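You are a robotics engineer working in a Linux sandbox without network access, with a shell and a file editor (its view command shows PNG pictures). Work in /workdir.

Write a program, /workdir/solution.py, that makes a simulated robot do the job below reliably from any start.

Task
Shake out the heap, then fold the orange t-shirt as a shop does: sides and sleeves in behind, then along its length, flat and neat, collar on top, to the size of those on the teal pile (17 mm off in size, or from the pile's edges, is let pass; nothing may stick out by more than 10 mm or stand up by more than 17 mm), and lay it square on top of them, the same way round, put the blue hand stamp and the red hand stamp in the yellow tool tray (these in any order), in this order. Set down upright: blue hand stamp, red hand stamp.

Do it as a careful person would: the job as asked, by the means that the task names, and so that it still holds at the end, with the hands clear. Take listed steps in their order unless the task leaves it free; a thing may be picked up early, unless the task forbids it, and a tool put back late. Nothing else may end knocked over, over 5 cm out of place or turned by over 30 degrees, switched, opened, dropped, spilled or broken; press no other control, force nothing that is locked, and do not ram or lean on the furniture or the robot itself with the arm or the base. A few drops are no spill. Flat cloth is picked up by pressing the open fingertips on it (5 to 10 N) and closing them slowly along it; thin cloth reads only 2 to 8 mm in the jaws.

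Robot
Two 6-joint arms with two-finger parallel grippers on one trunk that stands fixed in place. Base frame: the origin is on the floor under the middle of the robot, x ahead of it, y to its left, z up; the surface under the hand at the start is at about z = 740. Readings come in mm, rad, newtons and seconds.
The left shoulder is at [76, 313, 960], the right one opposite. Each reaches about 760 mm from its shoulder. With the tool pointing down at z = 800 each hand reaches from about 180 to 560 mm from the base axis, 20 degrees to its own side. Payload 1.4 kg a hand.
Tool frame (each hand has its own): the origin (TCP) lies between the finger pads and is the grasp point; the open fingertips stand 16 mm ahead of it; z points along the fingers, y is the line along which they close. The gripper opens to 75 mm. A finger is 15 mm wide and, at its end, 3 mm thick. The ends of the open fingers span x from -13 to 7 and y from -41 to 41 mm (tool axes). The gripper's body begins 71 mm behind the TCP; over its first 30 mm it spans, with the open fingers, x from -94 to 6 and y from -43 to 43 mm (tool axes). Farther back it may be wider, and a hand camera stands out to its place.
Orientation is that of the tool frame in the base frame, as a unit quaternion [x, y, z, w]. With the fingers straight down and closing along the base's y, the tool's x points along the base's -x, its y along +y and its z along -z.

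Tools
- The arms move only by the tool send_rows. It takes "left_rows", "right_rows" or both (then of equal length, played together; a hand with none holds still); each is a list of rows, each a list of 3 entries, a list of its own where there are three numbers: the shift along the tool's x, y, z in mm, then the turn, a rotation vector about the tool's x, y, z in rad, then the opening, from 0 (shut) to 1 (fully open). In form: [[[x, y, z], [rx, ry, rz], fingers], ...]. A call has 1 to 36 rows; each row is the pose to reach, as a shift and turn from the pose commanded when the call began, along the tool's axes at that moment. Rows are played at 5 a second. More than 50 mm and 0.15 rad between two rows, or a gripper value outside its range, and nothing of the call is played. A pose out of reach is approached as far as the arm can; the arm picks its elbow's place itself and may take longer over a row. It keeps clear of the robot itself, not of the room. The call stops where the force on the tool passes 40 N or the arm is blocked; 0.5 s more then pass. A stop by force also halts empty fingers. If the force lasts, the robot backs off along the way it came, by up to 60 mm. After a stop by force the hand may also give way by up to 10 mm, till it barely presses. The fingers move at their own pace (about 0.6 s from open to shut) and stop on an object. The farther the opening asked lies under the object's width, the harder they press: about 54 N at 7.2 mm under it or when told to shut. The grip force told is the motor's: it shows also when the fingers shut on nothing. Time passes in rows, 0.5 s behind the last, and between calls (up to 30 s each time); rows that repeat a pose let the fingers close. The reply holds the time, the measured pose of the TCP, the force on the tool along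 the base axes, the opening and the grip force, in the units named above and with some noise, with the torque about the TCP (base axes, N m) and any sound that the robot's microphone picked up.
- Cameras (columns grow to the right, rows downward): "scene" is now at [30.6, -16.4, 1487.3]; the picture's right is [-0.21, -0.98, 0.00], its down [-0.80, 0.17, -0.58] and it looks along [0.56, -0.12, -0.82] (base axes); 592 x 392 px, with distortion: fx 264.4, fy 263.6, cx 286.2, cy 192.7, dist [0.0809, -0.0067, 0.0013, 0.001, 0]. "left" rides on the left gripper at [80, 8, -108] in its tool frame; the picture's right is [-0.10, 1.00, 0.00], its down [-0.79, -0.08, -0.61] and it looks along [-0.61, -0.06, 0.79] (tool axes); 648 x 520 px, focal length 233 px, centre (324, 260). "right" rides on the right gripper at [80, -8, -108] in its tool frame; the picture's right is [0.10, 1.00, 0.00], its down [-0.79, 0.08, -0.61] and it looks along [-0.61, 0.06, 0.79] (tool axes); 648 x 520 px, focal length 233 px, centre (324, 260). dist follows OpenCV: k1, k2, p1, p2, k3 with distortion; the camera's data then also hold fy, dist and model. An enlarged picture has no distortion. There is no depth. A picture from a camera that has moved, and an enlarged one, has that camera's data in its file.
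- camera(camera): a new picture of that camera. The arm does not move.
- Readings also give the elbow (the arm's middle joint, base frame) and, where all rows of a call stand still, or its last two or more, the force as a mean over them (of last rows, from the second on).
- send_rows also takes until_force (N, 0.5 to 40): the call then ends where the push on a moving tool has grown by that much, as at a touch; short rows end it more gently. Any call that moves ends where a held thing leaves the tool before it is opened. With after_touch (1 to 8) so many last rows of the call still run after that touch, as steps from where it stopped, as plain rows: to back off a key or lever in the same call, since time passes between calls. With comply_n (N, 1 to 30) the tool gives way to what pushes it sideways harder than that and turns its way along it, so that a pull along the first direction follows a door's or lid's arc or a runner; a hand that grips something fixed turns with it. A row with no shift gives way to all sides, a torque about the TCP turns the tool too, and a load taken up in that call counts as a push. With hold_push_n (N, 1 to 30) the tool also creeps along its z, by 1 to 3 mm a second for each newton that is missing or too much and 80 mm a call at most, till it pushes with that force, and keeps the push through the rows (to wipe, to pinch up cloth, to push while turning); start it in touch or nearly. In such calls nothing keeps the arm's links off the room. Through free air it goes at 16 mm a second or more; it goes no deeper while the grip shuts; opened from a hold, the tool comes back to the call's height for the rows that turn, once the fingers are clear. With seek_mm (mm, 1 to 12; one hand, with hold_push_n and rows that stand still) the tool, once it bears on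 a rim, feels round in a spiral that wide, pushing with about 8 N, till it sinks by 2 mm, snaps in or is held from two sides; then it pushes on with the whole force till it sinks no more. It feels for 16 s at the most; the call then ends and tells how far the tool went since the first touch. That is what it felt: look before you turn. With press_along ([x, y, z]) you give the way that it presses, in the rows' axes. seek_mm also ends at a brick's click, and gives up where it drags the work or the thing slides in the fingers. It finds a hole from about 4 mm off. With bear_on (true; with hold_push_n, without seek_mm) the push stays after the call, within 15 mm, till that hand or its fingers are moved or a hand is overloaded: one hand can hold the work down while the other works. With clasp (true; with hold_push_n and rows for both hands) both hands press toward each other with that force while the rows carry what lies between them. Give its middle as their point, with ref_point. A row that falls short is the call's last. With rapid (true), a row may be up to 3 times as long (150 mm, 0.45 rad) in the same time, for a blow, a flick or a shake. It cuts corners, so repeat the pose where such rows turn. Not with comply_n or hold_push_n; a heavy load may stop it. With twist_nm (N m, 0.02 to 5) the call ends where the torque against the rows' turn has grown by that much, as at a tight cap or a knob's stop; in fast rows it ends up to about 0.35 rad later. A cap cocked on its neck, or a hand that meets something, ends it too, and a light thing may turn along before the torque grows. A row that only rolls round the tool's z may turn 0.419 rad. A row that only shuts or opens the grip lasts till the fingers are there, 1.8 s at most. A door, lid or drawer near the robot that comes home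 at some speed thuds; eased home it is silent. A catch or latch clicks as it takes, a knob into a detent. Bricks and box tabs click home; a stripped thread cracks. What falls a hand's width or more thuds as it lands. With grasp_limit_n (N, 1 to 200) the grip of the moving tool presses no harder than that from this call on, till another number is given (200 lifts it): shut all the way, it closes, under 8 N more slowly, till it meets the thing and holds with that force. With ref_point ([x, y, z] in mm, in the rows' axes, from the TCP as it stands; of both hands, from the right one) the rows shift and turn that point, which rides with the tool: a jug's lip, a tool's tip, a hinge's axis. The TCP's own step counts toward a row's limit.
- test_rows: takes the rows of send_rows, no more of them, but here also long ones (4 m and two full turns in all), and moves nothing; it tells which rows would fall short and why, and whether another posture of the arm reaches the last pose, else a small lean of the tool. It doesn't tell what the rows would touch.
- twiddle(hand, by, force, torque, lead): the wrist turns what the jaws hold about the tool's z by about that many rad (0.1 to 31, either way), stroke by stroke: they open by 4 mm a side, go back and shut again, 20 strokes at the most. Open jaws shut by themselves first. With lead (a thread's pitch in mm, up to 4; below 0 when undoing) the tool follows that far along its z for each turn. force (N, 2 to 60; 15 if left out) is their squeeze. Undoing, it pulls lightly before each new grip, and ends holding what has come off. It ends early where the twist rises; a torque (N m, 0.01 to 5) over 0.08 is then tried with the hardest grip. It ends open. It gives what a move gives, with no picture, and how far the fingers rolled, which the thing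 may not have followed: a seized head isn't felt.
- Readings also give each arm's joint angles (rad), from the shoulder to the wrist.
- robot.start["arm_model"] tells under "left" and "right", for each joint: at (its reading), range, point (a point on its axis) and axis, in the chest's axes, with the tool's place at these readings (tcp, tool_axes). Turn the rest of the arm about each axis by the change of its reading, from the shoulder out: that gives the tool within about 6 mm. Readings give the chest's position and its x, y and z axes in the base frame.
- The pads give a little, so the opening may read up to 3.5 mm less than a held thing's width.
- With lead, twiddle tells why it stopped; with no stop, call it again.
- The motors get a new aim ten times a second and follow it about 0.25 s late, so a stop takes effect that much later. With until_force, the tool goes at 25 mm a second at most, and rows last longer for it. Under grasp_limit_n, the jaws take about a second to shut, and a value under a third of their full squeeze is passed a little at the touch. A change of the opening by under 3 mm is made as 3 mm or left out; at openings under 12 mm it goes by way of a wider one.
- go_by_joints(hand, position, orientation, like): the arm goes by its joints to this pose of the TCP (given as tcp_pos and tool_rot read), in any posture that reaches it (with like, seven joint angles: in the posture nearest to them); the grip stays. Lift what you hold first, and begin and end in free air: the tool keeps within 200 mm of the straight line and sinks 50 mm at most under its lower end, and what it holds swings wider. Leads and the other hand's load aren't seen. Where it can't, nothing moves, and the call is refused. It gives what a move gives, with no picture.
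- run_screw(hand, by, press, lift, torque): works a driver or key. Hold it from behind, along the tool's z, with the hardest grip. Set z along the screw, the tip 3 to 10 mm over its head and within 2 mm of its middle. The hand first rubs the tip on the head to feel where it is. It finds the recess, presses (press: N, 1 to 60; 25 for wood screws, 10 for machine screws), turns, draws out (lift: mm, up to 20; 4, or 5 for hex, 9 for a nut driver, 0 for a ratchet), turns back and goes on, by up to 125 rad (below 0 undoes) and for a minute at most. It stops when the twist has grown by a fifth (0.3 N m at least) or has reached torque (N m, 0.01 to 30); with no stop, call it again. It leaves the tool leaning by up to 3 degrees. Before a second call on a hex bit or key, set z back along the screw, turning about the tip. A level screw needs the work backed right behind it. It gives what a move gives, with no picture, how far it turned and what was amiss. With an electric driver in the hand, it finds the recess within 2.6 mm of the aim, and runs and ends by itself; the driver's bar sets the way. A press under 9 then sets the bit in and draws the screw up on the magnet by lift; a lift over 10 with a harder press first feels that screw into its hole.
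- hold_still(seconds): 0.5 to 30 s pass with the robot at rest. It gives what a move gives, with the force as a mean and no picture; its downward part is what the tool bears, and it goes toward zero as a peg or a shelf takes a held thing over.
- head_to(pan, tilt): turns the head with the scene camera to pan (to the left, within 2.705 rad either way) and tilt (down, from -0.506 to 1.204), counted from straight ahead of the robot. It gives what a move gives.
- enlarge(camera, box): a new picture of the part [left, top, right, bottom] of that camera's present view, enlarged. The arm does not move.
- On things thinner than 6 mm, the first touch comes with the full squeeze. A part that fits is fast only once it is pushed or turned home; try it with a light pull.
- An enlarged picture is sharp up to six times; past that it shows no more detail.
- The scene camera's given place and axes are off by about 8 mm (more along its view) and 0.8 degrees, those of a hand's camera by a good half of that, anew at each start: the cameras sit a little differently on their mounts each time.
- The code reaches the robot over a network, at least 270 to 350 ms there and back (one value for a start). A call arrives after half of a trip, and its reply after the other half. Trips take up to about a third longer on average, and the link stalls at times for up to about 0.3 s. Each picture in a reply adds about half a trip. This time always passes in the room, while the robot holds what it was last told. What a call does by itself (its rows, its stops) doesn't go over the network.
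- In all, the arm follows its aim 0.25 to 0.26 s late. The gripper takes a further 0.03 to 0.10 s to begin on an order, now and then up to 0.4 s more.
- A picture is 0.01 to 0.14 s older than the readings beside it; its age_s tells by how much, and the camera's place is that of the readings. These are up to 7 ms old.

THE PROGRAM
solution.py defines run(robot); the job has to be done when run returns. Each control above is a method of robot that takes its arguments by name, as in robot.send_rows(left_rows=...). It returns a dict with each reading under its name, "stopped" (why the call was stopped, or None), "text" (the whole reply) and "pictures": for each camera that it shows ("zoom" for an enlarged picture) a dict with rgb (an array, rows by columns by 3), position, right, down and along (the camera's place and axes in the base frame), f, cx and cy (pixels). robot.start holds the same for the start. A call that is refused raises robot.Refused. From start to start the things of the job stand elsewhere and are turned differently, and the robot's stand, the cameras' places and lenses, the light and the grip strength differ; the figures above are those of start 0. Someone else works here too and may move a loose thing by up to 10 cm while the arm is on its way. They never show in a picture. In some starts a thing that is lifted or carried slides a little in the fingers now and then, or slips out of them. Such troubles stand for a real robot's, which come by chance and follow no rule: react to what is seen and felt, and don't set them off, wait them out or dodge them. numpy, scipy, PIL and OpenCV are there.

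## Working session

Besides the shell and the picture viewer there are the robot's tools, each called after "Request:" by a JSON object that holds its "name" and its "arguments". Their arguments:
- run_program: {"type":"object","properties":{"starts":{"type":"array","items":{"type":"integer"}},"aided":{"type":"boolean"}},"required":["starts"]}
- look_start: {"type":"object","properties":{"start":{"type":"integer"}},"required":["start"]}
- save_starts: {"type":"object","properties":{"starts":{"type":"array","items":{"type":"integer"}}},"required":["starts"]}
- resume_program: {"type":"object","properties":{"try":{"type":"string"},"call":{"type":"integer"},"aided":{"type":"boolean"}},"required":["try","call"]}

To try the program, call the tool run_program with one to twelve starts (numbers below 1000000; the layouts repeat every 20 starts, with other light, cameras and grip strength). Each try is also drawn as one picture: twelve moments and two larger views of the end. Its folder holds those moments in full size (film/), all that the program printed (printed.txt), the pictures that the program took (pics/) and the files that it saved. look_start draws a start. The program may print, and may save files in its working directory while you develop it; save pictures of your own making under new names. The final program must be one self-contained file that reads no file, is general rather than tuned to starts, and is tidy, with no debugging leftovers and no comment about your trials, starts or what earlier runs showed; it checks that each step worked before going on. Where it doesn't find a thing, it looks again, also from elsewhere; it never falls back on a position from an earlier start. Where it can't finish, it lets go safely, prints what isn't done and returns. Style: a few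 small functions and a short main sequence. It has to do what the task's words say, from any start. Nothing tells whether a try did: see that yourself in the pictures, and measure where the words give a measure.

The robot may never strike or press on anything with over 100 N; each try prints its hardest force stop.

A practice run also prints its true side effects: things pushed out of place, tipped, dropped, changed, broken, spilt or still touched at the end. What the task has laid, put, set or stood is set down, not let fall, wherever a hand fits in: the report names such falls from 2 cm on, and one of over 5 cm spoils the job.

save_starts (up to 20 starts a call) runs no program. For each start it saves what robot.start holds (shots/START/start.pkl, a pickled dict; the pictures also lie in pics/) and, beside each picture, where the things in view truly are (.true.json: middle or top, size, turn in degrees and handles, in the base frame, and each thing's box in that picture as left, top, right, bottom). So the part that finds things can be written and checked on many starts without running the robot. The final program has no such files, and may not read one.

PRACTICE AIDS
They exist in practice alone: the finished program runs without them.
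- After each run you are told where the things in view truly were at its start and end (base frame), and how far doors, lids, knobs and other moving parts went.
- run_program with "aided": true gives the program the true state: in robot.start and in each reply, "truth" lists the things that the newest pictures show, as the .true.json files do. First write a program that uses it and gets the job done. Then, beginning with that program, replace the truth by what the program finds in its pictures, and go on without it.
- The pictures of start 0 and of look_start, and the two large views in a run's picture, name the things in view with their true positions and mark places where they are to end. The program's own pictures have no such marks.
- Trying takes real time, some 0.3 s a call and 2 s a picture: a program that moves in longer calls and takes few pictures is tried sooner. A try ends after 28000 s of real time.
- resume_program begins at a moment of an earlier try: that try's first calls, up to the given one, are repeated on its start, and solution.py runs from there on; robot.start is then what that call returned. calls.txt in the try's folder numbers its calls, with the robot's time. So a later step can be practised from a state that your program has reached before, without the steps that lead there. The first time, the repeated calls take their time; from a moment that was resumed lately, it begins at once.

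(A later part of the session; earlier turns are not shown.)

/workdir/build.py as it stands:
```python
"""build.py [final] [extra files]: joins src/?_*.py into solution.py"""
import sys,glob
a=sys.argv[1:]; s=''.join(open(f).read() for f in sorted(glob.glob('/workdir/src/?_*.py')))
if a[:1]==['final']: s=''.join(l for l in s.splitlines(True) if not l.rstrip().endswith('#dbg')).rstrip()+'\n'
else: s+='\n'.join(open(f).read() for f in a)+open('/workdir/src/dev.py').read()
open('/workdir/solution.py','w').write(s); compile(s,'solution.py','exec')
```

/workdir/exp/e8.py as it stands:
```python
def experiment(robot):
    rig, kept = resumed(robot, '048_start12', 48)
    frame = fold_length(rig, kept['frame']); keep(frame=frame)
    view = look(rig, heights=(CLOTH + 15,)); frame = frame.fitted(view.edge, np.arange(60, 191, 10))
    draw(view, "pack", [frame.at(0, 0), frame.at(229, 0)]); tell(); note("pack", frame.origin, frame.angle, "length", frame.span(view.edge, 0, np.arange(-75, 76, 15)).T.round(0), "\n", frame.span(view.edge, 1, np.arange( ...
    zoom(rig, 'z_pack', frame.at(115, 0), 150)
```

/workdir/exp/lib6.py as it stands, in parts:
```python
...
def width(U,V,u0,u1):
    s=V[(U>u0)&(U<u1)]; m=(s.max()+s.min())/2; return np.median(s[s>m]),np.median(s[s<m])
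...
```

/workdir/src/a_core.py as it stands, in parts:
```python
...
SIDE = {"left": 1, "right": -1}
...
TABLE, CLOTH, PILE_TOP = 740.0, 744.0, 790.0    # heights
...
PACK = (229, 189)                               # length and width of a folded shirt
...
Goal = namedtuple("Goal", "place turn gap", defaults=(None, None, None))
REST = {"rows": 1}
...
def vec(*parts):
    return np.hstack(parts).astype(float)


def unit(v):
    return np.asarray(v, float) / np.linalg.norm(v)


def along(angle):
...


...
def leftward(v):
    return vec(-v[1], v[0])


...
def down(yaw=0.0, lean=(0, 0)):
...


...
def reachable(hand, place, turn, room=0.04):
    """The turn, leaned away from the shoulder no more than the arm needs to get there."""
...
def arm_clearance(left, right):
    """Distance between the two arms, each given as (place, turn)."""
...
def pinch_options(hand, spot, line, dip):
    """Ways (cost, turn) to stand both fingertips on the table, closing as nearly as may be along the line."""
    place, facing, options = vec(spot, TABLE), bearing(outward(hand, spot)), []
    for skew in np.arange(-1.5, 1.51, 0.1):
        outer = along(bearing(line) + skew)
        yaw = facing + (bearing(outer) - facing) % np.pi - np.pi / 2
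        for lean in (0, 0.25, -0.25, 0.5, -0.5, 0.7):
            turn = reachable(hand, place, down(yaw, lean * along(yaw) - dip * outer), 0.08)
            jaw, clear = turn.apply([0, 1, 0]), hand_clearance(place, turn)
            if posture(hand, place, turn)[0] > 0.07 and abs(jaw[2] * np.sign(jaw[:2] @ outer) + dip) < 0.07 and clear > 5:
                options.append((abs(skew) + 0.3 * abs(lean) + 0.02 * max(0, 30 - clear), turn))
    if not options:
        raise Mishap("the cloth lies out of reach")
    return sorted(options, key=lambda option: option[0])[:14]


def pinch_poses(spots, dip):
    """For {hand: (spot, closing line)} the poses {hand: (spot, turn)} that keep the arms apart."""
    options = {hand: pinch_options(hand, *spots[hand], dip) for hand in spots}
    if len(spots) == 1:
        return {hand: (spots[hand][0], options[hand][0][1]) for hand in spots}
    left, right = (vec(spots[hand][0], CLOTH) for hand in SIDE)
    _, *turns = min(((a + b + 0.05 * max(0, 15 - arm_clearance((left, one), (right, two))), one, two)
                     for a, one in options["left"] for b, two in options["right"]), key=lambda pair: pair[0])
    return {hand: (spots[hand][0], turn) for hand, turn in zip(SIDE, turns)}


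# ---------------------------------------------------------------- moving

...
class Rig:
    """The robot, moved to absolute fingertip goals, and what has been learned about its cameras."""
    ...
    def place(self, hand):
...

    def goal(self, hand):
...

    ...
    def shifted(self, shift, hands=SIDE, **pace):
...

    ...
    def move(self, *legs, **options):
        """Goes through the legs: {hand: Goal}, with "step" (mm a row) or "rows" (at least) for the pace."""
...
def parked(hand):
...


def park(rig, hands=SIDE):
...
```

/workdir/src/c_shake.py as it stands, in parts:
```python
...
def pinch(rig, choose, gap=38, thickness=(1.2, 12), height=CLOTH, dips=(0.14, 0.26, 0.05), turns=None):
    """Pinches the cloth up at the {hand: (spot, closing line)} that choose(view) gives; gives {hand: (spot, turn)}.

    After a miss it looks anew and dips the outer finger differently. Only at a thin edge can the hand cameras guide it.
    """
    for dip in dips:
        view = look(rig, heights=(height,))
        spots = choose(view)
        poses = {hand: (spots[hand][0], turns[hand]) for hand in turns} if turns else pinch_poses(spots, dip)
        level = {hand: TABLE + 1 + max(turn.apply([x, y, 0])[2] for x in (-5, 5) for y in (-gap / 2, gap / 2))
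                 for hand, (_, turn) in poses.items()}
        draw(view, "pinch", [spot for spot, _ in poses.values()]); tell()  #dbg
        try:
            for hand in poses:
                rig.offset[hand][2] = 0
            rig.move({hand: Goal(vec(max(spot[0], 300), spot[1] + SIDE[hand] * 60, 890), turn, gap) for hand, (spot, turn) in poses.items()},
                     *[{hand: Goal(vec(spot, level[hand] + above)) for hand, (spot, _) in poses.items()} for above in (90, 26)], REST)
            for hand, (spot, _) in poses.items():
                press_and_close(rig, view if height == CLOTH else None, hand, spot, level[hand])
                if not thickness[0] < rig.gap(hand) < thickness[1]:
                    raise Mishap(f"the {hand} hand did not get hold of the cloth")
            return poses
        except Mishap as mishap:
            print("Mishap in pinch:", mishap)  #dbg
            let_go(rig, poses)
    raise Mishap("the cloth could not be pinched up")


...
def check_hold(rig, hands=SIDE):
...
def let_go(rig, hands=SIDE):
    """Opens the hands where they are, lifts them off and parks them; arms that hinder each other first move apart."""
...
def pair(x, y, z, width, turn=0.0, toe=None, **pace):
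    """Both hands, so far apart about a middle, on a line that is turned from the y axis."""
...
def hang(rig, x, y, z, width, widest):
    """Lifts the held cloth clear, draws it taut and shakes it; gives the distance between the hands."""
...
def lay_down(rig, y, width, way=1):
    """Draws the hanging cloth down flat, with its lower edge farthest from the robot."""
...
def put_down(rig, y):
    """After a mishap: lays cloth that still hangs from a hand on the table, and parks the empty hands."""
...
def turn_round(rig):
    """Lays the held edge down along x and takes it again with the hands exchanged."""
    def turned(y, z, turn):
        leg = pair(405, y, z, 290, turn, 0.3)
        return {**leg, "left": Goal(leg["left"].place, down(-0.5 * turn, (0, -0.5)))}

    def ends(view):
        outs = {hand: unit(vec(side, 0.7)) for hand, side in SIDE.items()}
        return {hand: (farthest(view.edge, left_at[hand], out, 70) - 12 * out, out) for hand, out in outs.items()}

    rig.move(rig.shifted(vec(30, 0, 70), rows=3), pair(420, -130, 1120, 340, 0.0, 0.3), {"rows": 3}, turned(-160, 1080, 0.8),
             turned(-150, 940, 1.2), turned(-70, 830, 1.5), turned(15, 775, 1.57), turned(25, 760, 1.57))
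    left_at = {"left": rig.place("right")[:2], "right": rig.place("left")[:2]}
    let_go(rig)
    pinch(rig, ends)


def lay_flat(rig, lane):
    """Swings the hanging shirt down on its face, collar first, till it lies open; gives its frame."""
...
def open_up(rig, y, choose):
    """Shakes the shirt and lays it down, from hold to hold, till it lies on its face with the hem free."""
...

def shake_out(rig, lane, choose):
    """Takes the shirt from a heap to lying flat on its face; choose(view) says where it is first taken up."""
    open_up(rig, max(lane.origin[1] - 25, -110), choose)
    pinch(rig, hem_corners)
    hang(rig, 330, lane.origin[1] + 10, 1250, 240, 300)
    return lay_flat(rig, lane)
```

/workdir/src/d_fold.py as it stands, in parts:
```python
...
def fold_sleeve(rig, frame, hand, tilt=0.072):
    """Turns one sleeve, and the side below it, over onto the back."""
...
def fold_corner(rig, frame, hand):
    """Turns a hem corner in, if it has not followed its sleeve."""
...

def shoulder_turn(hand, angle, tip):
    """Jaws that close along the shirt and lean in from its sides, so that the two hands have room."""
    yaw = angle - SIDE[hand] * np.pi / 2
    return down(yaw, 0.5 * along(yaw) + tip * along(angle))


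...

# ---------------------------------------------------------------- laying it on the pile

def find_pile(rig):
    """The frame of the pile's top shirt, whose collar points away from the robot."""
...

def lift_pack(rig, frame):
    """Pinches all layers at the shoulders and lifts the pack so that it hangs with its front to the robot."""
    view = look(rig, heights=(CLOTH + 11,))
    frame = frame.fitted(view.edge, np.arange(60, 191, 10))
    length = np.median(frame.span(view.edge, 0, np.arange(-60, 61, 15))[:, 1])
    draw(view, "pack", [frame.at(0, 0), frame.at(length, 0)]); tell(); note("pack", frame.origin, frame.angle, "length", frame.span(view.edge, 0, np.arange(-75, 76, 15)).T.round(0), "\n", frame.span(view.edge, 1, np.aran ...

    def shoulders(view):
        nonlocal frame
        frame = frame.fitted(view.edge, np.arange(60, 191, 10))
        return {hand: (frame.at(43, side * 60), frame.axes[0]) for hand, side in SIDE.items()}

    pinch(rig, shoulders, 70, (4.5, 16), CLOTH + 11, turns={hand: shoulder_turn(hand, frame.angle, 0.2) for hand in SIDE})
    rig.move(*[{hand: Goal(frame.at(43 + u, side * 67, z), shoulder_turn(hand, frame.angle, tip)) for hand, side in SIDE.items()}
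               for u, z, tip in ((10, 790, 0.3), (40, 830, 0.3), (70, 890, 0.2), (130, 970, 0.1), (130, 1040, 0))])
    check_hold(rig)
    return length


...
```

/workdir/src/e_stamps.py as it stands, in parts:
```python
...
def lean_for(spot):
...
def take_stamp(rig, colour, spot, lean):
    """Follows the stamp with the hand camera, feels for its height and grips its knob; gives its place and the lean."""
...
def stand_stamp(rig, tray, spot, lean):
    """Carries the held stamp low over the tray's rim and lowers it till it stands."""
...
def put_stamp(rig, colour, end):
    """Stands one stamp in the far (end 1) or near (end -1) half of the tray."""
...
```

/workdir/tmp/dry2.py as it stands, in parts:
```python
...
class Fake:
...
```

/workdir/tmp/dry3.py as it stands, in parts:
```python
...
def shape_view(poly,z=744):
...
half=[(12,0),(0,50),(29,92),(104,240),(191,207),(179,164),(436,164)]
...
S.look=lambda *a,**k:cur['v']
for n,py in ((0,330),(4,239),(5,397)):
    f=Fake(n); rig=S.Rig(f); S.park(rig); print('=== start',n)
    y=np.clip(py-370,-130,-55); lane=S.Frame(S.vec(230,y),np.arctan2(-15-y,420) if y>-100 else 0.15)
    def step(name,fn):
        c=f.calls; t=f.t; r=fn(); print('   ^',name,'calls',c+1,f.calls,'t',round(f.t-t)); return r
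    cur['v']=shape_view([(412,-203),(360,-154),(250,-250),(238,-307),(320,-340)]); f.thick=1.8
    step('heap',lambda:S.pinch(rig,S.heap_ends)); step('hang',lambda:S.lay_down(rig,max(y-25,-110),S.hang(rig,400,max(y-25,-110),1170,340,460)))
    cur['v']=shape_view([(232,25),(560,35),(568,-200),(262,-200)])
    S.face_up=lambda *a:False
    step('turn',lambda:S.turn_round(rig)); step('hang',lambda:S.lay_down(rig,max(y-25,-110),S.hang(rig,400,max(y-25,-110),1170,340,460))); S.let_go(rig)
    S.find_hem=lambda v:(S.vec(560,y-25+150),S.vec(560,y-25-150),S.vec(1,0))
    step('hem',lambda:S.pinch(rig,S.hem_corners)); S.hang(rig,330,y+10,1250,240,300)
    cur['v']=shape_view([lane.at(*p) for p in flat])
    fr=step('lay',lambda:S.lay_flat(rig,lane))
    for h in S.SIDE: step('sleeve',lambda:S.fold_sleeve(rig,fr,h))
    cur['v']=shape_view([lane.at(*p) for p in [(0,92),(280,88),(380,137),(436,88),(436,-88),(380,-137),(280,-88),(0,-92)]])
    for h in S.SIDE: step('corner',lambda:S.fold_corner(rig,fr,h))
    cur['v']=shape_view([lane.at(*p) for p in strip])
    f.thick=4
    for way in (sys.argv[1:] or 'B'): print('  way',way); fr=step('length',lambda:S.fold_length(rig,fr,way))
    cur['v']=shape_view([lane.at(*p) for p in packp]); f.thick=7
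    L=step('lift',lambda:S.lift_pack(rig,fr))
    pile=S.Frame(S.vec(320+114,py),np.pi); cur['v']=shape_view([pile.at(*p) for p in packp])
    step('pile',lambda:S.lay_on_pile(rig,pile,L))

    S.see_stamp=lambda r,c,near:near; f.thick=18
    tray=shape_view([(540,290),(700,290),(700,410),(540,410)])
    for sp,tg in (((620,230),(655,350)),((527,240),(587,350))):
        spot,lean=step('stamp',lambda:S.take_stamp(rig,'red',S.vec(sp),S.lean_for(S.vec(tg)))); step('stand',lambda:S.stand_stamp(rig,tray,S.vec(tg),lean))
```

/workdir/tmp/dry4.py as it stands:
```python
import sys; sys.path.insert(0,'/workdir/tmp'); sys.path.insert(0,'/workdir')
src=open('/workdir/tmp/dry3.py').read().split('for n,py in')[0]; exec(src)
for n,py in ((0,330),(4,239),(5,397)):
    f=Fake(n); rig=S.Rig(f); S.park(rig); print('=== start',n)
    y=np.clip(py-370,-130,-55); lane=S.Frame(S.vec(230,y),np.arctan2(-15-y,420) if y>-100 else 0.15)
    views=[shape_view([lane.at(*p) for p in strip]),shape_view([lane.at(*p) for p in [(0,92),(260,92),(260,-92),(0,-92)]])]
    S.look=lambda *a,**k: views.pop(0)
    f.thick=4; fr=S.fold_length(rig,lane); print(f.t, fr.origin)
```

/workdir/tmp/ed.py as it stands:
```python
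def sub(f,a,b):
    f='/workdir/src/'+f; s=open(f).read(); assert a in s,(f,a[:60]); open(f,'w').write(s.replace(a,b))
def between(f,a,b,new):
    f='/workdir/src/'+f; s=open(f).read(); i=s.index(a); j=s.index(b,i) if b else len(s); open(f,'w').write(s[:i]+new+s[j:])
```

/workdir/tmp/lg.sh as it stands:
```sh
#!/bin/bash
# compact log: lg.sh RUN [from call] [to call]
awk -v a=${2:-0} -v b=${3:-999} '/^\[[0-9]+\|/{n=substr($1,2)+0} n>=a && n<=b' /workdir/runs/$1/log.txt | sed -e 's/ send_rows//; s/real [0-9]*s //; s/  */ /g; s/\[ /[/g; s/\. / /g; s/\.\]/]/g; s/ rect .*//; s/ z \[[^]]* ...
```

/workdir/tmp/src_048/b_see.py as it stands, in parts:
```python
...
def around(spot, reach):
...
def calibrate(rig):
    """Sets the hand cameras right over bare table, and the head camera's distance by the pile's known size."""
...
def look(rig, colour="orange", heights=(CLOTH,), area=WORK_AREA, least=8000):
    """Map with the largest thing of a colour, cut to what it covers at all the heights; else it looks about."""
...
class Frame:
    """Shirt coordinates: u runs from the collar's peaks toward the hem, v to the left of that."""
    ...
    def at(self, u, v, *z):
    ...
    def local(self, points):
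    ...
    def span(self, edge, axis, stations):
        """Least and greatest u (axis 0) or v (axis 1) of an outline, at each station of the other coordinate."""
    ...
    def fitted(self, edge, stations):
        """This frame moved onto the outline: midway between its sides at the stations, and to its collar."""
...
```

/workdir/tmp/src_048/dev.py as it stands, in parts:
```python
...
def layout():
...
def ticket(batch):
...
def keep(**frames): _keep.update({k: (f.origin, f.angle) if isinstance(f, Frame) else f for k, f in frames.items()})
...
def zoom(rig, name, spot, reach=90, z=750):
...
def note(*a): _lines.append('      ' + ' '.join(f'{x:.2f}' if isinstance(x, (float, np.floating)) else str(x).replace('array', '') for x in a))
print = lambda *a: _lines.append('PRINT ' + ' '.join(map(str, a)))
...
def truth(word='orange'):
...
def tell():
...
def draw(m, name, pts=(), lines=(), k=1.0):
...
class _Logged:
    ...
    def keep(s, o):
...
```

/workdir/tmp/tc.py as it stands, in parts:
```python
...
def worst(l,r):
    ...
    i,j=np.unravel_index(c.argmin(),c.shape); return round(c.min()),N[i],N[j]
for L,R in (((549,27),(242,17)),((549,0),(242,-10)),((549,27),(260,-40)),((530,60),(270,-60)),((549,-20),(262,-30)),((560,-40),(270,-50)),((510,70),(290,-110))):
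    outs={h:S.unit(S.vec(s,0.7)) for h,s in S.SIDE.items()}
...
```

View /workdir/tmp/s.png

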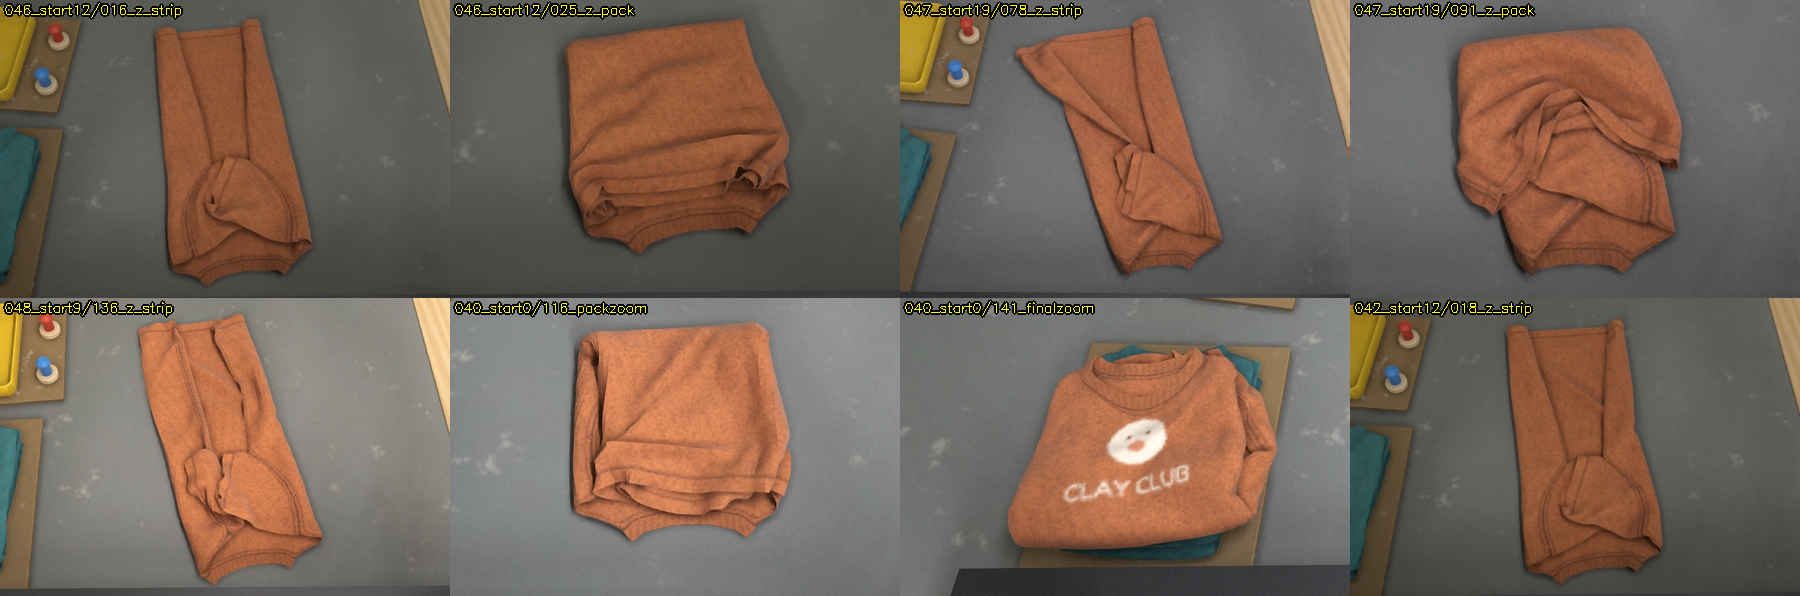

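```bash
cd /workdir && cat > /tmp/p.py <<'E'
import sys; sys.path.insert(0,'/workdir/tmp')
from ed import *
between('d_fold.py','def shoulder_turn','# ---------------------------------------------------------------- laying','''def shoulder_turn(hand, angle, tip, lean=0.5):
    """Jaws that close along the shirt and lean in from its sides, so that the two hands have room."""
    yaw = angle - SIDE[hand] * np.pi / 2
    return down(yaw, lean * along(yaw) + tip * along(angle))


def at_shoulders(frame, u, z, tip, lean=0.5, half=69, **pace):
    return {**{hand: Goal(frame.at(u, side * half, z), shoulder_turn(hand, frame.angle, tip, lean)) for hand, side in SIDE.items()}, **pace}


def fold_length(rig, frame):
    """Lifts the strip by its shoulders, which draws the hem nearer, and lays the collar half over onto the hem half."""
    def shoulders(view):
        nonlocal frame
        frame = frame.fitted(view.edge, np.arange(60, 381, 20))
        draw(view, "strip", [frame.at(0, 0), frame.at(436, 0)]); note("strip", frame.origin, frame.angle, "\\n", frame.span(view.edge, 1, np.arange(40, 415, 30)).T.round(0))  #dbg
        return {hand: (frame.at(48, side * 66), frame.axes[0]) for hand, side in SIDE.items()}

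    pinch(rig, shoulders, 75, (2.5, 14), CLOTH + 7, turns={hand: shoulder_turn(hand, frame.angle, 0.08) for hand in SIDE})
    rig.move(*[at_shoulders(frame, *stage) for stage in ((54, 790, 0.08), (50, 880, 0.15, 0.7), (30, 950, 0.3, 1.1), (40, 925, 0.3, 1.1))], REST)
    check_hold(rig)
    view = look(rig)
    draw(view, "raised", [frame.at(300, 0), frame.at(436, 0)]); tell(); zoom(rig, "z_raised", frame.at(200, 0), 250)  #dbg
    corners = frame.local(np.array(truth()["own_corners"])[:2, :2]); hem, drift = corners.mean(0) + (17, 32); note("hem", corners, hem, drift)
    frame = Frame(frame.origin, frame.angle + drift / (hem - 0))
    end = hem - 45
    rig.move(*[at_shoulders(frame, u, z, tip, step=35) for u, z, tip in (
        (end - 150, 905, -0.1), (end - 70, 865, -0.4), (end - 20, 805, -0.6), (end, 772, -0.6))], REST)
    check_hold(rig)
    note("fold end", end, [(frame.local(rig.place(hand)[:2]), round(rig.place(hand)[2])) for hand in SIDE]); zoom(rig, "z_over", frame.at(hem - 100, 0), 160)  #dbg
    forward = vec(frame.axes[0], 0)
    rig.move({hand: Goal(gap=26) for hand in SIDE}, rig.shifted(60 * forward, rows=4),
             {hand: Goal(rig.goal(hand) + 65 * forward + (0, side * 26, 140)) for hand, side in SIDE.items()},
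             {hand: parked(hand) for hand in SIDE})
    return Frame(frame.at(hem + 30, 0), frame.angle + np.pi)


''')
E
python3 /tmp/p.py; python3 build.py exp/e8.py; sed -i 's/^for n,py in/S.truth=lambda *a:{"own_corners":[list(lane.at(270,18,0)),list(lane.at(270,-80,0))]}\nfor n,py in/' tmp/dry4.py;  python3 tmp/dry4.py
```

```text
=== start 0
31.5 [545.6 -23.9]
=== start 4
call 7 1 rows; worst (np.float64(-0.04), 82, 'right', 5, array([ 268., -195.,  950.]))
31.5 [543.2 -81.4]
=== start 5
31.7 [545.6 -23.9]
```

Request:
{"name": "resume_program", "arguments": {"try": "048_start12", "call": 80, "aided": true}}

```text
start 12: the program ran to its end; ended at 231 s after 14 calls; force stops 0; side effects: none; picture: runs/053_start12/film.png
truly, at the start (base frame, mm): orange t-shirt middle [334.0, -258.0, 772.0], its own corners (two of the hem, then the upper outer ends) [[330.0, -179.0, 741.0], [339.0, -251.0, 741.0], [236.0, -307.0, 741.0], [411.0, -203.0, 741.0]], the middle of its top edge [312.0, -342.0, 745.0], 21% lying open; blue hand stamp middle [522.0, 244.0, 771.0], turned -96.0 degrees; tray top [583.0, 351.0, 753.0], turned -96.0 degrees; red hand stamp middle [611.0, 234.0, 771.0], turned -96.0 degrees; folded teal t-shirt middle [323.0, 328.0, 780.0], turned -91.0 degrees; folded teal t-shirt middle [318.0, 334.0, 759.0], turned -94.0 degrees; shirt pile ware board middle [321.0, 331.0, 744.0], turned -93.0 degrees; yellow tool tray middle [583.0, 351.0, 764.0], turned -96.0 degrees; class ware board middle [580.0, 318.0, 744.0], turned -96.0 degrees
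truly, at the end (base frame, mm): orange t-shirt middle [390.0, -70.0, 754.0], its own corners (two of the hem, then the upper outer ends) [[466.0, -34.0, 751.0], [485.0, -134.0, 747.0], [425.0, -81.0, 752.0], [427.0, -21.0, 749.0]], the middle of its top edge [489.0, -50.0, 748.0], 27% lying open; blue hand stamp middle [522.0, 244.0, 771.0], turned -96.0 degrees; tray top [583.0, 351.0, 753.0], turned -96.0 degrees; red hand stamp middle [611.0, 234.0, 771.0], turned -96.0 degrees; folded teal t-shirt middle [323.0, 328.0, 780.0], turned -91.0 degrees; folded teal t-shirt middle [318.0, 334.0, 759.0], turned -94.0 degrees; shirt pile ware board middle [321.0, 331.0, 744.0], turned -93.0 degrees; yellow tool tray middle [583.0, 351.0, 764.0], turned -96.0 degrees; class ware board middle [580.0, 318.0, 744.0], turned -96.0 degrees
```

```bash
cd /workdir; bash tmp/lg.sh 053_start12 7 112 600; R=runs/053_start12; python3 tmp/sheet.py 3 600 $R/*z_raised.png $R/*z_over.png $R/*z_pack.png
```

```text
[7|54] t=216.4  | l goal [252 1 925] err [-2.3 -1.4 4.6] F [-0.6 -0.2 1 ] gap 4.8 | r goal [271 -136 925] err [0.4 0.7 1.1] F [-1.6 1.3 -0.1] gap 5.3 | truth [[468,-35,752],[483,-134,748],[316,-126,879],[255,6,865]] neck [224.0,-73.0,927.0] open 0.32 top 963.00 | hem [[249.3 3.4] | [250.3 -96.7]] 266.84 -14.68
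[10|55] t=221.6  | l goal [437 14 772] err [0.1 -2.3 7.6] F [-2.1 0 1 ] gap 4.4 | r goal [448 -123 772] err [3.3 2.3 3.2] F [-4 0.1 -0.5] gap 5.1 | fold end 221.84 [(([221.7,66.7]),780),(([225.3,-66.9]),775)]
[12|56] t=229.9  | l goal [310 540 965] err [-2.6 -6.4 -3.5] F [-0.7 -0.8 -1.6] gap 74.4 | r goal [305 -400 965] err [1 1.7 0.8] F [1.2 -0.9 0.2] gap 74.8 | truth [[466,-34,751],[485,-134,747],[425,-81,752],[427,-21,749]] neck [489.0,-50.0,748.0] open 0.27 top 791.00 | pack [515.9 -46.7] 3.26 length [[19 11 4 14 17 21 17 2 -1 -2 -2] | [223 224 224 224 225 225 222 219 216 212 211]]  | [[-90 -90 -92 -94 -95 -96 -96 -95 -94 -92] | [94 94 94 95 94 94 95 97 99 85]]
```

View /workdir/tmp/s.png

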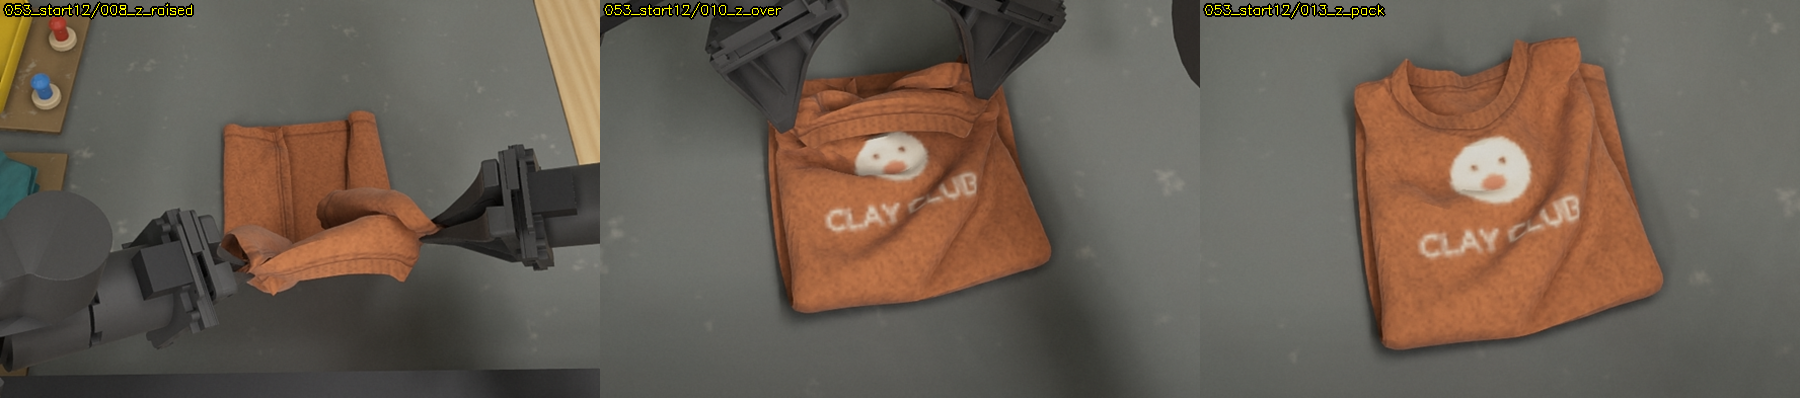

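```bash
cd /workdir && grep -E "^ *(flat|strip|sleeve|turned|pinched|pack)" runs/046_start12/log.txt runs/041_start12/log.txt | cut -c1-200 | tail -22; bash tmp/lg.sh 046_start12 13 18 200; sed -n 1,3p runs/046_start12/calls.txt; tail -22 runs/046_start12/calls.txt | head -12; grep -n "resumed(" runs/046_start12/solution.py | head
```

```text
runs/046_start12/log.txt:      pinched left miss [-1.4  0.7  0. ] z 743.66 gap 3.70 offset [-12.9  -7.8   0.8] view 0.94
runs/046_start12/log.txt:      sleeve left 100.10 231.04 end [ 82.9 -21.8] 760.71
runs/046_start12/log.txt:      pinched right miss [ 1.6 -2.4  0. ] z 743.34 gap 3.50 offset [-12.   -9.   -2.7] view 0.83
runs/046_start12/log.txt:      sleeve right 102.40 230.54 end [86.5 25.4] 754.62
runs/046_start12/log.txt:      strip [221.1 -54.6] 0.12 
runs/046_start12/log.txt:      pinched left miss [0.4 1.  0. ] z 753.37 gap 4.20 offset [-12.9  -7.8  -0.6] view 0.36
runs/046_start12/log.txt:      pinched right miss [-9.  -8.2  0. ] z 752.00 gap 4.60 offset [-12.   -9.   10.3] view 0.29
runs/046_start12/log.txt:      pack [243.2 -61.8] 0.16 length [[ 20.   9.   2.   6.   8.   9.   9.   7.   2.   1.  14.]
runs/041_start12/log.txt:      pinched left miss [-0.8 -2.9  0. ] z 742.57 gap 1.50
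runs/041_start12/log.txt:      pinched right miss [ 0.  -0.7  0. ] z 742.25 gap 2.40
runs/041_start12/log.txt:      pinched left miss [ 0.3 -1.4  0. ] z 742.31 gap 2.90
runs/041_start12/log.txt:      pinched right miss [1.9 0.5 0. ] z 740.81 gap 2.60
runs/041_start12/log.txt:      flat [225.8 -50.5] 0.11 width 318.37 length 419.57 sleeves 243.33 -243.51 area 149978.25
runs/041_start12/log.txt:      pinched left miss [-1.2 -1.9  0. ] z 740.60 gap 2.60
runs/041_start12/log.txt:      sleeve left 100.03 230.42 end [106.1 -22.3] 760.50
runs/041_start12/log.txt:      pinched right miss [-1.1  0.6  0. ] z 740.90 gap 2.60
runs/041_start12/log.txt:      sleeve right 104.62 230.91 end [108.   27.2] 755.78
runs/041_start12/log.txt:      pinched left miss [-2.3  0.3  0. ] z 745.11 gap 4.00
runs/041_start12/log.txt:      pinched right miss [-2.6 -0.8  0. ] z 745.19 gap 3.70
runs/041_start12/log.txt:      strip [[ -96. -102. -103. -103. -100.  -98.  -92.  -86.  -83.  -75.]

[14|41] t=150.0  | r goal [350 -267 743] err [1.7 3.5 0.6] F [1.1 0.1 5.6] gap 3.5 | pinched right miss [1.6 -2.4 0 ] z 743.34 gap 3.50 offset [-12 -9 -2.7] view 0.83
[15|42] t=153.5  | r goal [307 -17 755] err [2.3 1.6 -0.4] F [-1.4 -2.6 1.5] gap 3.3 | sleeve right 102.40 230.54 end [86.5 25.4] 754.62
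[16|43] t=158.3  | r goal [305 -400 965] err [0.9 3 -4.5] F [-1 0.7 -1.5] gap 74.6 | truth [[629,57,747],[646,-93,747],[301,-14,763],[298,-90,754]] neck [223.0,-60.0,743.0] open 0.54 top 766.00 | stri
1 3.1 s send_rows
2 3.6 s camera
3 4.2 s camera
61 135.7 s send_rows
62 136.1 s enlarge
63 138.9 s send_rows
64 139.3 s camera
65 141.8 s send_rows
66 142.2 s camera
67 150.0 s send_rows
68 153.5 s send_rows
69 158.3 s send_rows
70 158.6 s enlarge
71 159.2 s enlarge
72 164.6 s send_rows
910:    rig, kept = resumed(robot, '041_start12', 33); frame = kept['frame']
934:def resumed(robot, folder, n):
```

```bash
cd /workdir && python3 - <<'E'
import re
s=open('tmp/tc.py').read()
s=s[:s.index('for L,R in')]+'''
for k in (0.7,0.3):
  for L,R in (((570,-3),(262,-13)),((570,-20),(262,-30)),((570,10),(275,0)),((570,-20),(250,-10)),((580,-30),(280,-20)),((560,0),(270,20))):
    outs={h:S.unit(S.vec(s,k)) for h,s in S.SIDE.items()}
    spots={'left':(S.vec(L),outs['left']),'right':(S.vec(R),outs['right'])}
    try: p=S.pinch_poses(spots,0.14)
    except Exception as e: print(L,R,e); continue
    print(k,L,R,[worst(*[(S.vec(p[h][0],z),S.reachable(h,S.vec(p[h][0],z),p[h][1])) for h in S.SIDE]) for z in (744,835)],[(p[h][1].apply([0,0,1]).round(2),p[h][1].apply([0,1,0]).round(2)) for h in S.SIDE])
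'''
open('tmp/tc.py','w').write(s)
E
sed -i 's/return sorted(options, key=lambda option: option\[0\])\[:14\]/return sorted(options, key=lambda option: option[0])[:30]/' src/a_core.py; python3 build.py exp/e8.py; time python3 tmp/tc.py | sed 's/array//g'
```

```text
0.7 (570, -3) (262, -13) [(16, 'fore', 'wrist'), (5, 'fore', 'wrist')] [(([ 0.3, -0.6, -0.8]), ([ 0.8,  0.5, -0.1])), (([ 0.1, -0. , -1. ]), ([-0.9,  0.3, -0.1]))]
0.7 (570, -20) (262, -30) [(15, 'fore', 'wrist'), (9, 'fore', 'wrist')] [(([ 0.3, -0.6, -0.8]), ([ 0.8,  0.5, -0.1])), (([ 0.1, -0.1, -1. ]), ([-0.9,  0.4, -0.1]))]
0.7 (570, 10) (275, 0) [(48, 'fore', 'wrist'), (36, 'fore', 'wrist')] [(([ 0.2, -0.5, -0.8]), ([ 0.8,  0.5, -0.1])), (([ 0.2,  0.2, -1. ]), ([-0.9,  0.4, -0.1]))]
0.7 (570, -20) (250, -10) [(60, 'fore', 'wrist'), (45, 'fore', 'wrist')] [(([ 0.2, -0.5, -0.8]), ([ 0.8,  0.5, -0.1])), (([ 0.2,  0.2, -1. ]), ([-1. ,  0.2, -0.1]))]
0.7 (580, -30) (280, -20) [(43, 'fore', 'wrist'), (31, 'fore', 'wrist')] [(([ 0.3, -0.5, -0.8]), ([ 0.8,  0.6, -0.1])), (([ 0.2,  0.2, -1. ]), ([-0.9,  0.4, -0.1]))]
0.7 (560, 0) (270, 20) [(27, 'fore', 'wrist'), (12, 'fore', 'wrist')] [(([ 0.2, -0.5, -0.9]), ([ 0.8,  0.5, -0.1])), (([ 0.2,  0.2, -1. ]), ([-0.9,  0.4, -0.1]))]
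0.3 (570, -3) (262, -13) [(19, 'fore', 'wrist'), (14, 'fore', 'wrist')] [(([ 0.1, -0.7, -0.7]), ([ 1. ,  0.2, -0.1])), (([ 0.1, -0. , -1. ]), ([-0.9,  0.3, -0.1]))]
0.3 (570, -20) (262, -30) [(25, 'fore', 'wrist'), (22, 'fore', 'wrist')] [(([ 0.1, -0.7, -0.7]), ([ 1. ,  0.2, -0.1])), (([ 0.1, -0. , -1. ]), ([-0.9,  0.3, -0.1]))]
0.3 (570, 10) (275, 0) [(67, 'fore', 'wrist'), (53, 'fore', 'wrist')] [(([ 0.1, -0.7, -0.8]), ([ 1. ,  0.2, -0.1])), (([ 0.2,  0.2, -1. ]), ([-0.9,  0.3, -0.1]))]
0.3 (570, -20) (250, -10) [(16, 'fore', 'wrist'), (12, 'fore', 'wrist')] [(([ 0.1, -0.7, -0.7]), ([ 1. ,  0.2, -0.1])), (([ 0.1, -0. , -1. ]), ([-1. ,  0.2, -0.1]))]
0.3 (580, -30) (280, -20) [(47, 'fore', 'wrist'), (33, 'fore', 'wrist')] [(([ 0.3, -0.5, -0.8]), ([ 0.8,  0.6, -0.1])), (([ 0.2,  0.2, -1. ]), ([-0.9,  0.3, -0.1]))]
0.3 (560, 0) (270, 20) [(34, 'fore', 'wrist'), (19, 'fore', 'wrist')] [(([ 0.1, -0.5, -0.8]), ([ 0.9,  0.3, -0.1])), (([ 0.2,  0.2, -1. ]), ([-0.9,  0.3, -0.1]))]
real	0m7.877s
user	0m7.645s
sys	0m0.146s
```

```bash
cd /workdir && cat > /tmp/p.py <<'E'
import sys; sys.path.insert(0,'/workdir/tmp')
from ed import *
between('a_core.py','def pinch_poses','# ---------------------------------------------------------------- moving','''def pinch_turns(spots, dip):
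    """For {hand: (spot, closing line)} the turns {hand: turn} that keep the arms apart."""
    options = {hand: pinch_options(hand, *spots[hand], dip) for hand in spots}
    if len(spots) == 1:
        return {hand: options[hand][0][1] for hand in spots}
    left, right = (vec(spots[hand][0], CLOTH + 60) for hand in SIDE)
    _, *turns = min(((a + b + 0.04 * max(0, 25 - arm_clearance((left, one), (right, two))), one, two)
                     for a, one in options["left"] for b, two in options["right"]), key=lambda pair: pair[0])
    return dict(zip(SIDE, turns))


''')
sub('c_shake.py','''        poses = {hand: (spots[hand][0], turns[hand]) for hand in turns} if turns else pinch_poses(spots, dip)
''','''        chosen = turns or pinch_turns({hand: (spot + rig.offset[hand][:2], line) for hand, (spot, line) in spots.items()}, dip)
        poses = {hand: (spots[hand][0], chosen[hand]) for hand in spots}
''')
sub('c_shake.py','leg = pair(405, y, z, 290, turn, 0.3)','leg = pair(422, y, z, 290, turn, 0.3)')
sub('c_shake.py','turned(-150, 940, 1.2), turned(-70, 830, 1.5), turned(15, 775, 1.57), turned(25, 760, 1.57))','turned(-170, 940, 1.2), turned(-95, 830, 1.5), turned(-10, 775, 1.57), turned(0, 760, 1.57))')
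between('c_shake.py','def shake_out',None,'''def shake_out(rig, y, choose):
    """Takes the shirt from a heap to lying flat on its face, its collar at y; choose(view) says where it is first taken up."""
    open_up(rig, max(y - 25, -110), choose)
    pinch(rig, hem_corners)
    hang(rig, 340, y + 10, 1250, 240, 300)
    x = 250 - np.mean([rig.offset[hand][0] for hand in SIDE])
    return lay_flat(rig, Frame(vec(x, y), min(0.15, np.arctan2(-15 - y, 420))))


''')
between('d_fold.py','def at_shoulders','# ---------------------------------------------------------------- laying','''def at_shoulders(frame, u, z, tip, lean=0.5, half=73, **pace):
    return {**{hand: Goal(frame.at(u, side * half, z), shoulder_turn(hand, frame.angle, tip, lean)) for hand, side in SIDE.items()}, **pace}


def smooth_and_leave(rig, sweep):
    """Opens the jaws a little, strokes the pinched ridge out along {hand: sweep} and parks the hands."""
    rig.move({hand: Goal(gap=26) for hand in SIDE}, {**{hand: Goal(rig.goal(hand) + vec(sweep[hand], 0)) for hand in SIDE}, "rows": 4},
             {hand: Goal(rig.goal(hand) + vec(1.1 * sweep[hand], 0) + (0, side * 26, 140)) for hand, side in SIDE.items()},
             {hand: parked(hand) for hand in SIDE})


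def fold_length(rig, frame, fast=True):
    """Lifts the strip by its shoulders, which draws the hem nearer, and lays the collar half over onto the hem half."""
    def shoulders(view):
        nonlocal frame
        frame = frame.fitted(view.edge, np.arange(60, 381, 20))
        draw(view, "strip", [frame.at(0, 0), frame.at(436, 0)]); note("strip", frame.origin, frame.angle, "\\n", frame.span(view.edge, 1, np.arange(40, 415, 30)).T.round(0))  #dbg
        return {hand: (frame.at(34, side * 71), frame.axes[0]) for hand, side in SIDE.items()}

    pinch(rig, shoulders, 56, (2.0, 14), CLOTH + 5, turns={hand: shoulder_turn(hand, frame.angle, 0.1) for hand in SIDE})
    rig.move(*[at_shoulders(frame, *stage) for stage in ((40, 790, 0.1), (30, 870, 0.15, 0.7), (-30, 910, 0.3, 1.0))], REST)
    check_hold(rig)
    view = look(rig, heights=(CLOTH + 5,))
    hem = np.median(frame.span(view.edge, 0, np.arange(-30, 31, 15))[:, 1])
    drift = frame.span(view.edge, 1, hem - vec(25, 40, 55)).mean()
    draw(view, "raised", [frame.at(hem, drift)]); tell(); note("raised hem", hem, "drift", drift); zoom(rig, "z_raised", frame.at(130, 0), 200)  #dbg
    frame, end = Frame(frame.origin, frame.angle + drift / hem), hem - 30
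    rig.move(at_shoulders(frame, -15, 900, 0.2))
    if fast:
        rig.move(*[at_shoulders(frame, *stage, step=140) for stage in ((end - 140, 900, 0), (end - 45, 840, -0.3), (end, 776, -0.55))], REST, rapid=True)
    else:
        rig.move(*[at_shoulders(frame, *stage, step=35) for stage in ((end - 150, 900, 0), (end - 70, 862, -0.3), (end - 20, 805, -0.5), (end, 772, -0.55))], REST)
    check_hold(rig)
    note("fold end", end, [(frame.local(rig.place(hand)[:2]), round(rig.place(hand)[2])) for hand in SIDE]); zoom(rig, "z_over", frame.at(hem - 100, 0), 160)  #dbg
    smooth_and_leave(rig, dict.fromkeys(SIDE, 45 * frame.axes[0]))
    return Frame(frame.at(hem + 22, 0), frame.angle + np.pi)


''')
between('d_fold.py','def lift_pack',None,'''def measure_pack(view, frame):
    """The frame of the folded shirt that lies about there, and its length and width."""
    frame = frame.fitted(view.edge, np.arange(60, 191, 10))
    length = np.median(frame.span(view.edge, 0, np.arange(-60, 61, 15))[:, 1])
    draw(view, "pack", [frame.at(0, 0), frame.at(length, 0)], k=1.5); note("pack", frame.origin, frame.angle, "length", frame.span(view.edge, 0, np.arange(-75, 76, 15)).T.round(0), "\\n", frame.span(view.edge, 1, np.arange(40, 201, 20)).T.round(0))  #dbg
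    return frame, length, np.ptp(frame.span(view.edge, 1, np.arange(50, 191, 20)))


def holding_pack(frame, u, z, across, **pace):
    """Both hands on the pack's shoulders, which point away from the robot."""
    angle = frame.angle - np.pi
    return {**{hand: Goal(frame.at(u, -side * (72 if across else 64), z),
                          down(angle, -0.2 * side * leftward(along(angle))) if across else shoulder_turn(hand, angle, -0.1))
               for hand, side in SIDE.items()}, **pace}


def lift_pack(rig, frame, across):
    """Pinches all layers at the shoulders and lifts the pack so that it hangs with its front to the robot."""
    length = None

    def shoulders(view):
        nonlocal frame, length
        frame, length, _ = measure_pack(view, frame)
        right, left = np.median(frame.span(view.edge, 1, vec(45, 55, 65)), 0)
        if across:
            return {"left": (frame.at(52, right + 20), -frame.axes[1]), "right": (frame.at(52, left - 20), frame.axes[1])}
        return {hand: (frame.at(44, -side * 62), frame.axes[0]) for hand, side in SIDE.items()}

    if across:
        pinch(rig, shoulders, 56, (3.5, 18), CLOTH + 14, (0.16, 0.06, 0.26))
    else:
        pinch(rig, shoulders, 72, (3.5, 18), CLOTH + 14, turns={hand: shoulder_turn(hand, frame.angle - np.pi, -0.12) for hand in SIDE})
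    rig.move(*[holding_pack(frame, u, z, across) for u, z in ((56, 790), (85, 850), (150, 915), (190, 970), (150, 1030))])
    check_hold(rig)
    return length


def lay_on_pile(rig, pile, length, across):
    """Sets the fold down at the pile's near edge and lays the pack over toward the far one, till it lies square."""
    def over(frame, u, z, **pace):
        leg = holding_pack(frame, u, z, across, **pace)
        if not across:
            leg["left"] = Goal(leg["left"].place, down(frame.angle - np.pi - np.interp(u, (50, 200), (1.57, 0.8)), (0, -0.45)))
        return leg

    grip = (PACK[0] - length) / 2 + (52 if across else 46)
    path = ((222, 985), (218, 955), (150, 915), (grip + 30, 850), (grip, 805))
    rig.move(over(pile, 140, 1030, step=35), over(pile, 210, 1020))
    rig.move(over(pile, *path[0]), REST); tell(); zoom(rig, "z_hang", pile.at(180, 0), 200, 850)  #dbg
    rig.move(*[over(pile, *stage, step=25) for stage in path[1:]], REST)
    check_hold(rig)
    view = look(rig, heights=(PILE_TOP + 14,), area=around(pile.at(115, 0), 170))
    fold = pile.span(view.edge, 0, vec(-60, -45, 45, 60))[:, 1].reshape(2, 2).mean(1) - (PACK[0] + length) / 2
    middle = pile.span(view.edge, 1, vec(90, 110, 170, 190)).mean(1).reshape(2, 2).mean(1)
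    draw(view, "land", [pile.at(u, v) for u in (0, 229) for v in (-94, 94)] + [rig.place(h) for h in SIDE], k=2); tell(); note("land: fold", fold, "middle", middle, [(pile.local(rig.place(hand)[:2]), round(rig.place(hand)[2])) for hand in SIDE])  #dbg
    smooth_and_leave(rig, {hand: -24 * side * pile.axes[1] if across else -40 * pile.axes[0] for hand, side in SIDE.items()})
    view = look(rig, heights=(PILE_TOP + 14,), area=around(pile.at(115, 0), 170))  #dbg
    draw(view, "final", [pile.at(u, v) for u in (0, 229) for v in (-94, 94)], k=2); tell(); note("final", pile.span(view.edge, 0, np.arange(-75, 76, 15)).T.round(0), "\\n", pile.span(view.edge, 1, np.arange(40, 201, 20)).T.round(0))  #dbg


''')
E
python3 /tmp/p.py
cat > exp/e3.py <<'E'
def shirt(rig, fast, across):
    pile = find_pile(rig)
    y = np.clip(pile.at(115, 0)[1] - 370, -130, -55); keep(pile=pile)
    for attempt in range(2):
        try:
            frame = shake_out(rig, y, heap_ends if attempt == 0 else sleeve_tips); keep(frame=frame); break
        except Mishap as m:
            print('Mishap', m); put_down(rig, y); let_go(rig)
    for hand in SIDE:
        fold_sleeve(rig, frame, hand)
    zoom(rig, 'z_sides', frame.at(220, 0), 250)
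    for hand in SIDE:
        fold_corner(rig, frame, hand)
    zoom(rig, 'z_strip', frame.at(220, 0), 250)
    frame = fold_length(rig, frame, fast); keep(frame=frame)
    zoom(rig, 'z_pack', frame.at(115, 0), 150)
    pile = find_pile(rig); keep(pile=pile)
    lay_on_pile(rig, pile, lift_pack(rig, frame, across), across)
    zoom(rig, 'z_final', pile.at(115, 0), 150, 790)
def experiment(robot):
    k = ticket(54); fast, across = k % 2 == 0, k % 3 > 0
    rig = Rig(robot)
    calibrate(rig)
    note('VARIANT fast', fast, 'across', across, layout())
    try: shirt(rig, fast, across)
    except Exception as m:
        print('Mishap', repr(m), _tb.format_exc()[-400:]); put_down(rig, -80); let_go(rig)
    for colour, end in (('red', 1), ('blue', -1)):
        try: put_stamp(rig, colour, end)
        except Mishap as m:
            print('Mishap', m); let_go(rig, ['left'])
E
python3 build.py exp/e3.py
python3 - <<'E'
s=open('/workdir/tmp/dry3.py').read()
s=s[:s.index('for n,py in')]+'''for n,py in ((0,330),(4,239),(5,397)):
    f=Fake(n); rig=S.Rig(f); S.park(rig); print('=== start',n)
    y=np.clip(py-370,-130,-55); lane=S.Frame(S.vec(250,y),min(0.15,np.arctan2(-15-y,420)))
    def step(name,fn):
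        c=f.calls; t=f.t; r=fn()
        if '-v' in sys.argv or n==0: print('   ^',name,'calls',c+1,f.calls,'t',round(f.t-t))
        return r
    def views(*polys):
        v=[shape_view(p) for p in polys]; S.look=lambda *a,**k: v.pop(0) if len(v)>1 else v[0]
    views([(412,-203),(360,-154),(250,-250),(238,-307),(320,-340)]); f.thick=1.8
    step('heap',lambda:S.pinch(rig,S.heap_ends)); step('hang',lambda:S.lay_down(rig,max(y-25,-110),S.hang(rig,400,max(y-25,-110),1170,340,460)))
    views([(250,0),(578,10),(585,-220),(280,-220)])
    S.face_up=lambda *a:False
    step('turn',lambda:S.turn_round(rig)); step('hang',lambda:S.lay_down(rig,max(y-25,-110),S.hang(rig,400,max(y-25,-110),1170,340,460))); S.let_go(rig)
    S.find_hem=lambda v:(S.vec(560,y-25+150),S.vec(560,y-25-150),S.vec(1,0))
    step('hem',lambda:S.pinch(rig,S.hem_corners)); S.hang(rig,340,y+10,1250,240,300)
    views([lane.at(*p) for p in flat])
    fr=step('lay',lambda:S.lay_flat(rig,lane))
    for h in S.SIDE: step('sleeve',lambda:S.fold_sleeve(rig,fr,h))
    views([lane.at(*p) for p in [(0,92),(280,88),(380,137),(436,88),(436,-88),(380,-137),(280,-88),(0,-92)]])
    for h in S.SIDE: step('corner',lambda:S.fold_corner(rig,fr,h))
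    for way in (True,False):
        views([lane.at(*p) for p in strip],[lane.at(*p) for p in [(0,92),(255,92),(255,-92),(0,-92)]]); f.thick=4
        pk=step('length',lambda:S.fold_length(rig,fr,way))
        views([pk.at(*p) for p in packp]); f.thick=7
        L=step('lift',lambda:S.lift_pack(rig,pk,way))
        pile=S.Frame(S.vec(320+114,py),np.pi); views([pile.at(*p) for p in packp])
        step('pile',lambda:S.lay_on_pile(rig,pile,L,way))
    S.see_stamp=lambda r,c,near:near; f.thick=18
    tray=shape_view([(540,290),(700,290),(700,410),(540,410)])
    for sp,tg in (((620,230),(655,350)),((527,240),(587,350))):
        spot,lean=step('stamp',lambda:S.take_stamp(rig,'red',S.vec(sp),S.lean_for(S.vec(tg)))); step('stand',lambda:S.stand_stamp(rig,tray,S.vec(tg),lean))
'''
open('/workdir/tmp/dry3.py','w').write(s)
E
python3 tmp/dry3.py -v 2>&1 | sed 's/np.float64//; s/array//' | awk '/\^/{printf "%s;", $2 " " $4 "-" $5; next} {print ""; print}' | cut -c1-200
```

```text
=== start 0
heap 2-6;hang 7-13;turn 14-20;hang 21-27;hem 29-33;lay 38-39;sleeve 40-44;sleeve 45-49;corner 50-54;corner 55-59;length 60-68;lift 69-74;pile 75-78;length 79-87;lift 88-93;pile 94-98;stamp 99-103;stan
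=== start 4
heap 2-6;hang 7-13;turn 14-20;hang 21-27;hem 29-33;lay 38-39;sleeve 40-44;sleeve 45-49;
call 53 2 rows; worst ((0.05), 2, 'left', 6, ([665., -44., 755.]))

call 54 4 rows; worst ((0.04), -3, 'left', 3, ([676., -61., 761.]))
corner 50-54;corner 55-59;
call 65 6 rows; worst ((-1.0), 32, 'right', 8, ([ 238., -207.,  904.]))

call 66 6 rows; worst ((-1.06), 37, 'right', 2, ([ 231., -208.,  909.]))
length 60-68;lift 69-74;pile 75-78;
call 84 6 rows; worst ((-1.0), 32, 'right', 8, ([ 238., -207.,  904.]))

call 85 6 rows; worst ((-1.06), 37, 'right', 2, ([ 231., -208.,  909.]))
length 79-87;lift 88-93;pile 94-97;stamp 98-103;stand 104-109;stamp 110-115;stand 116-121;
=== start 5
heap 2-6;hang 7-13;turn 14-20;hang 21-27;hem 29-33;lay 38-39;sleeve 40-44;sleeve 45-49;corner 50-54;corner 55-59;length 60-68;lift 69-74;pile 75-78;length 79-87;lift 88-93;
call 96 14 rows; worst ((-0.11), 12, 'left', 21, ([388., 461., 805.]))

call 97 10 rows; worst ((-0.11), 12, 'left', 0, ([388., 461., 805.]))
pile 94-98;stamp 99-103;stand 104-109;stamp 110-114;stand 115-120;
```

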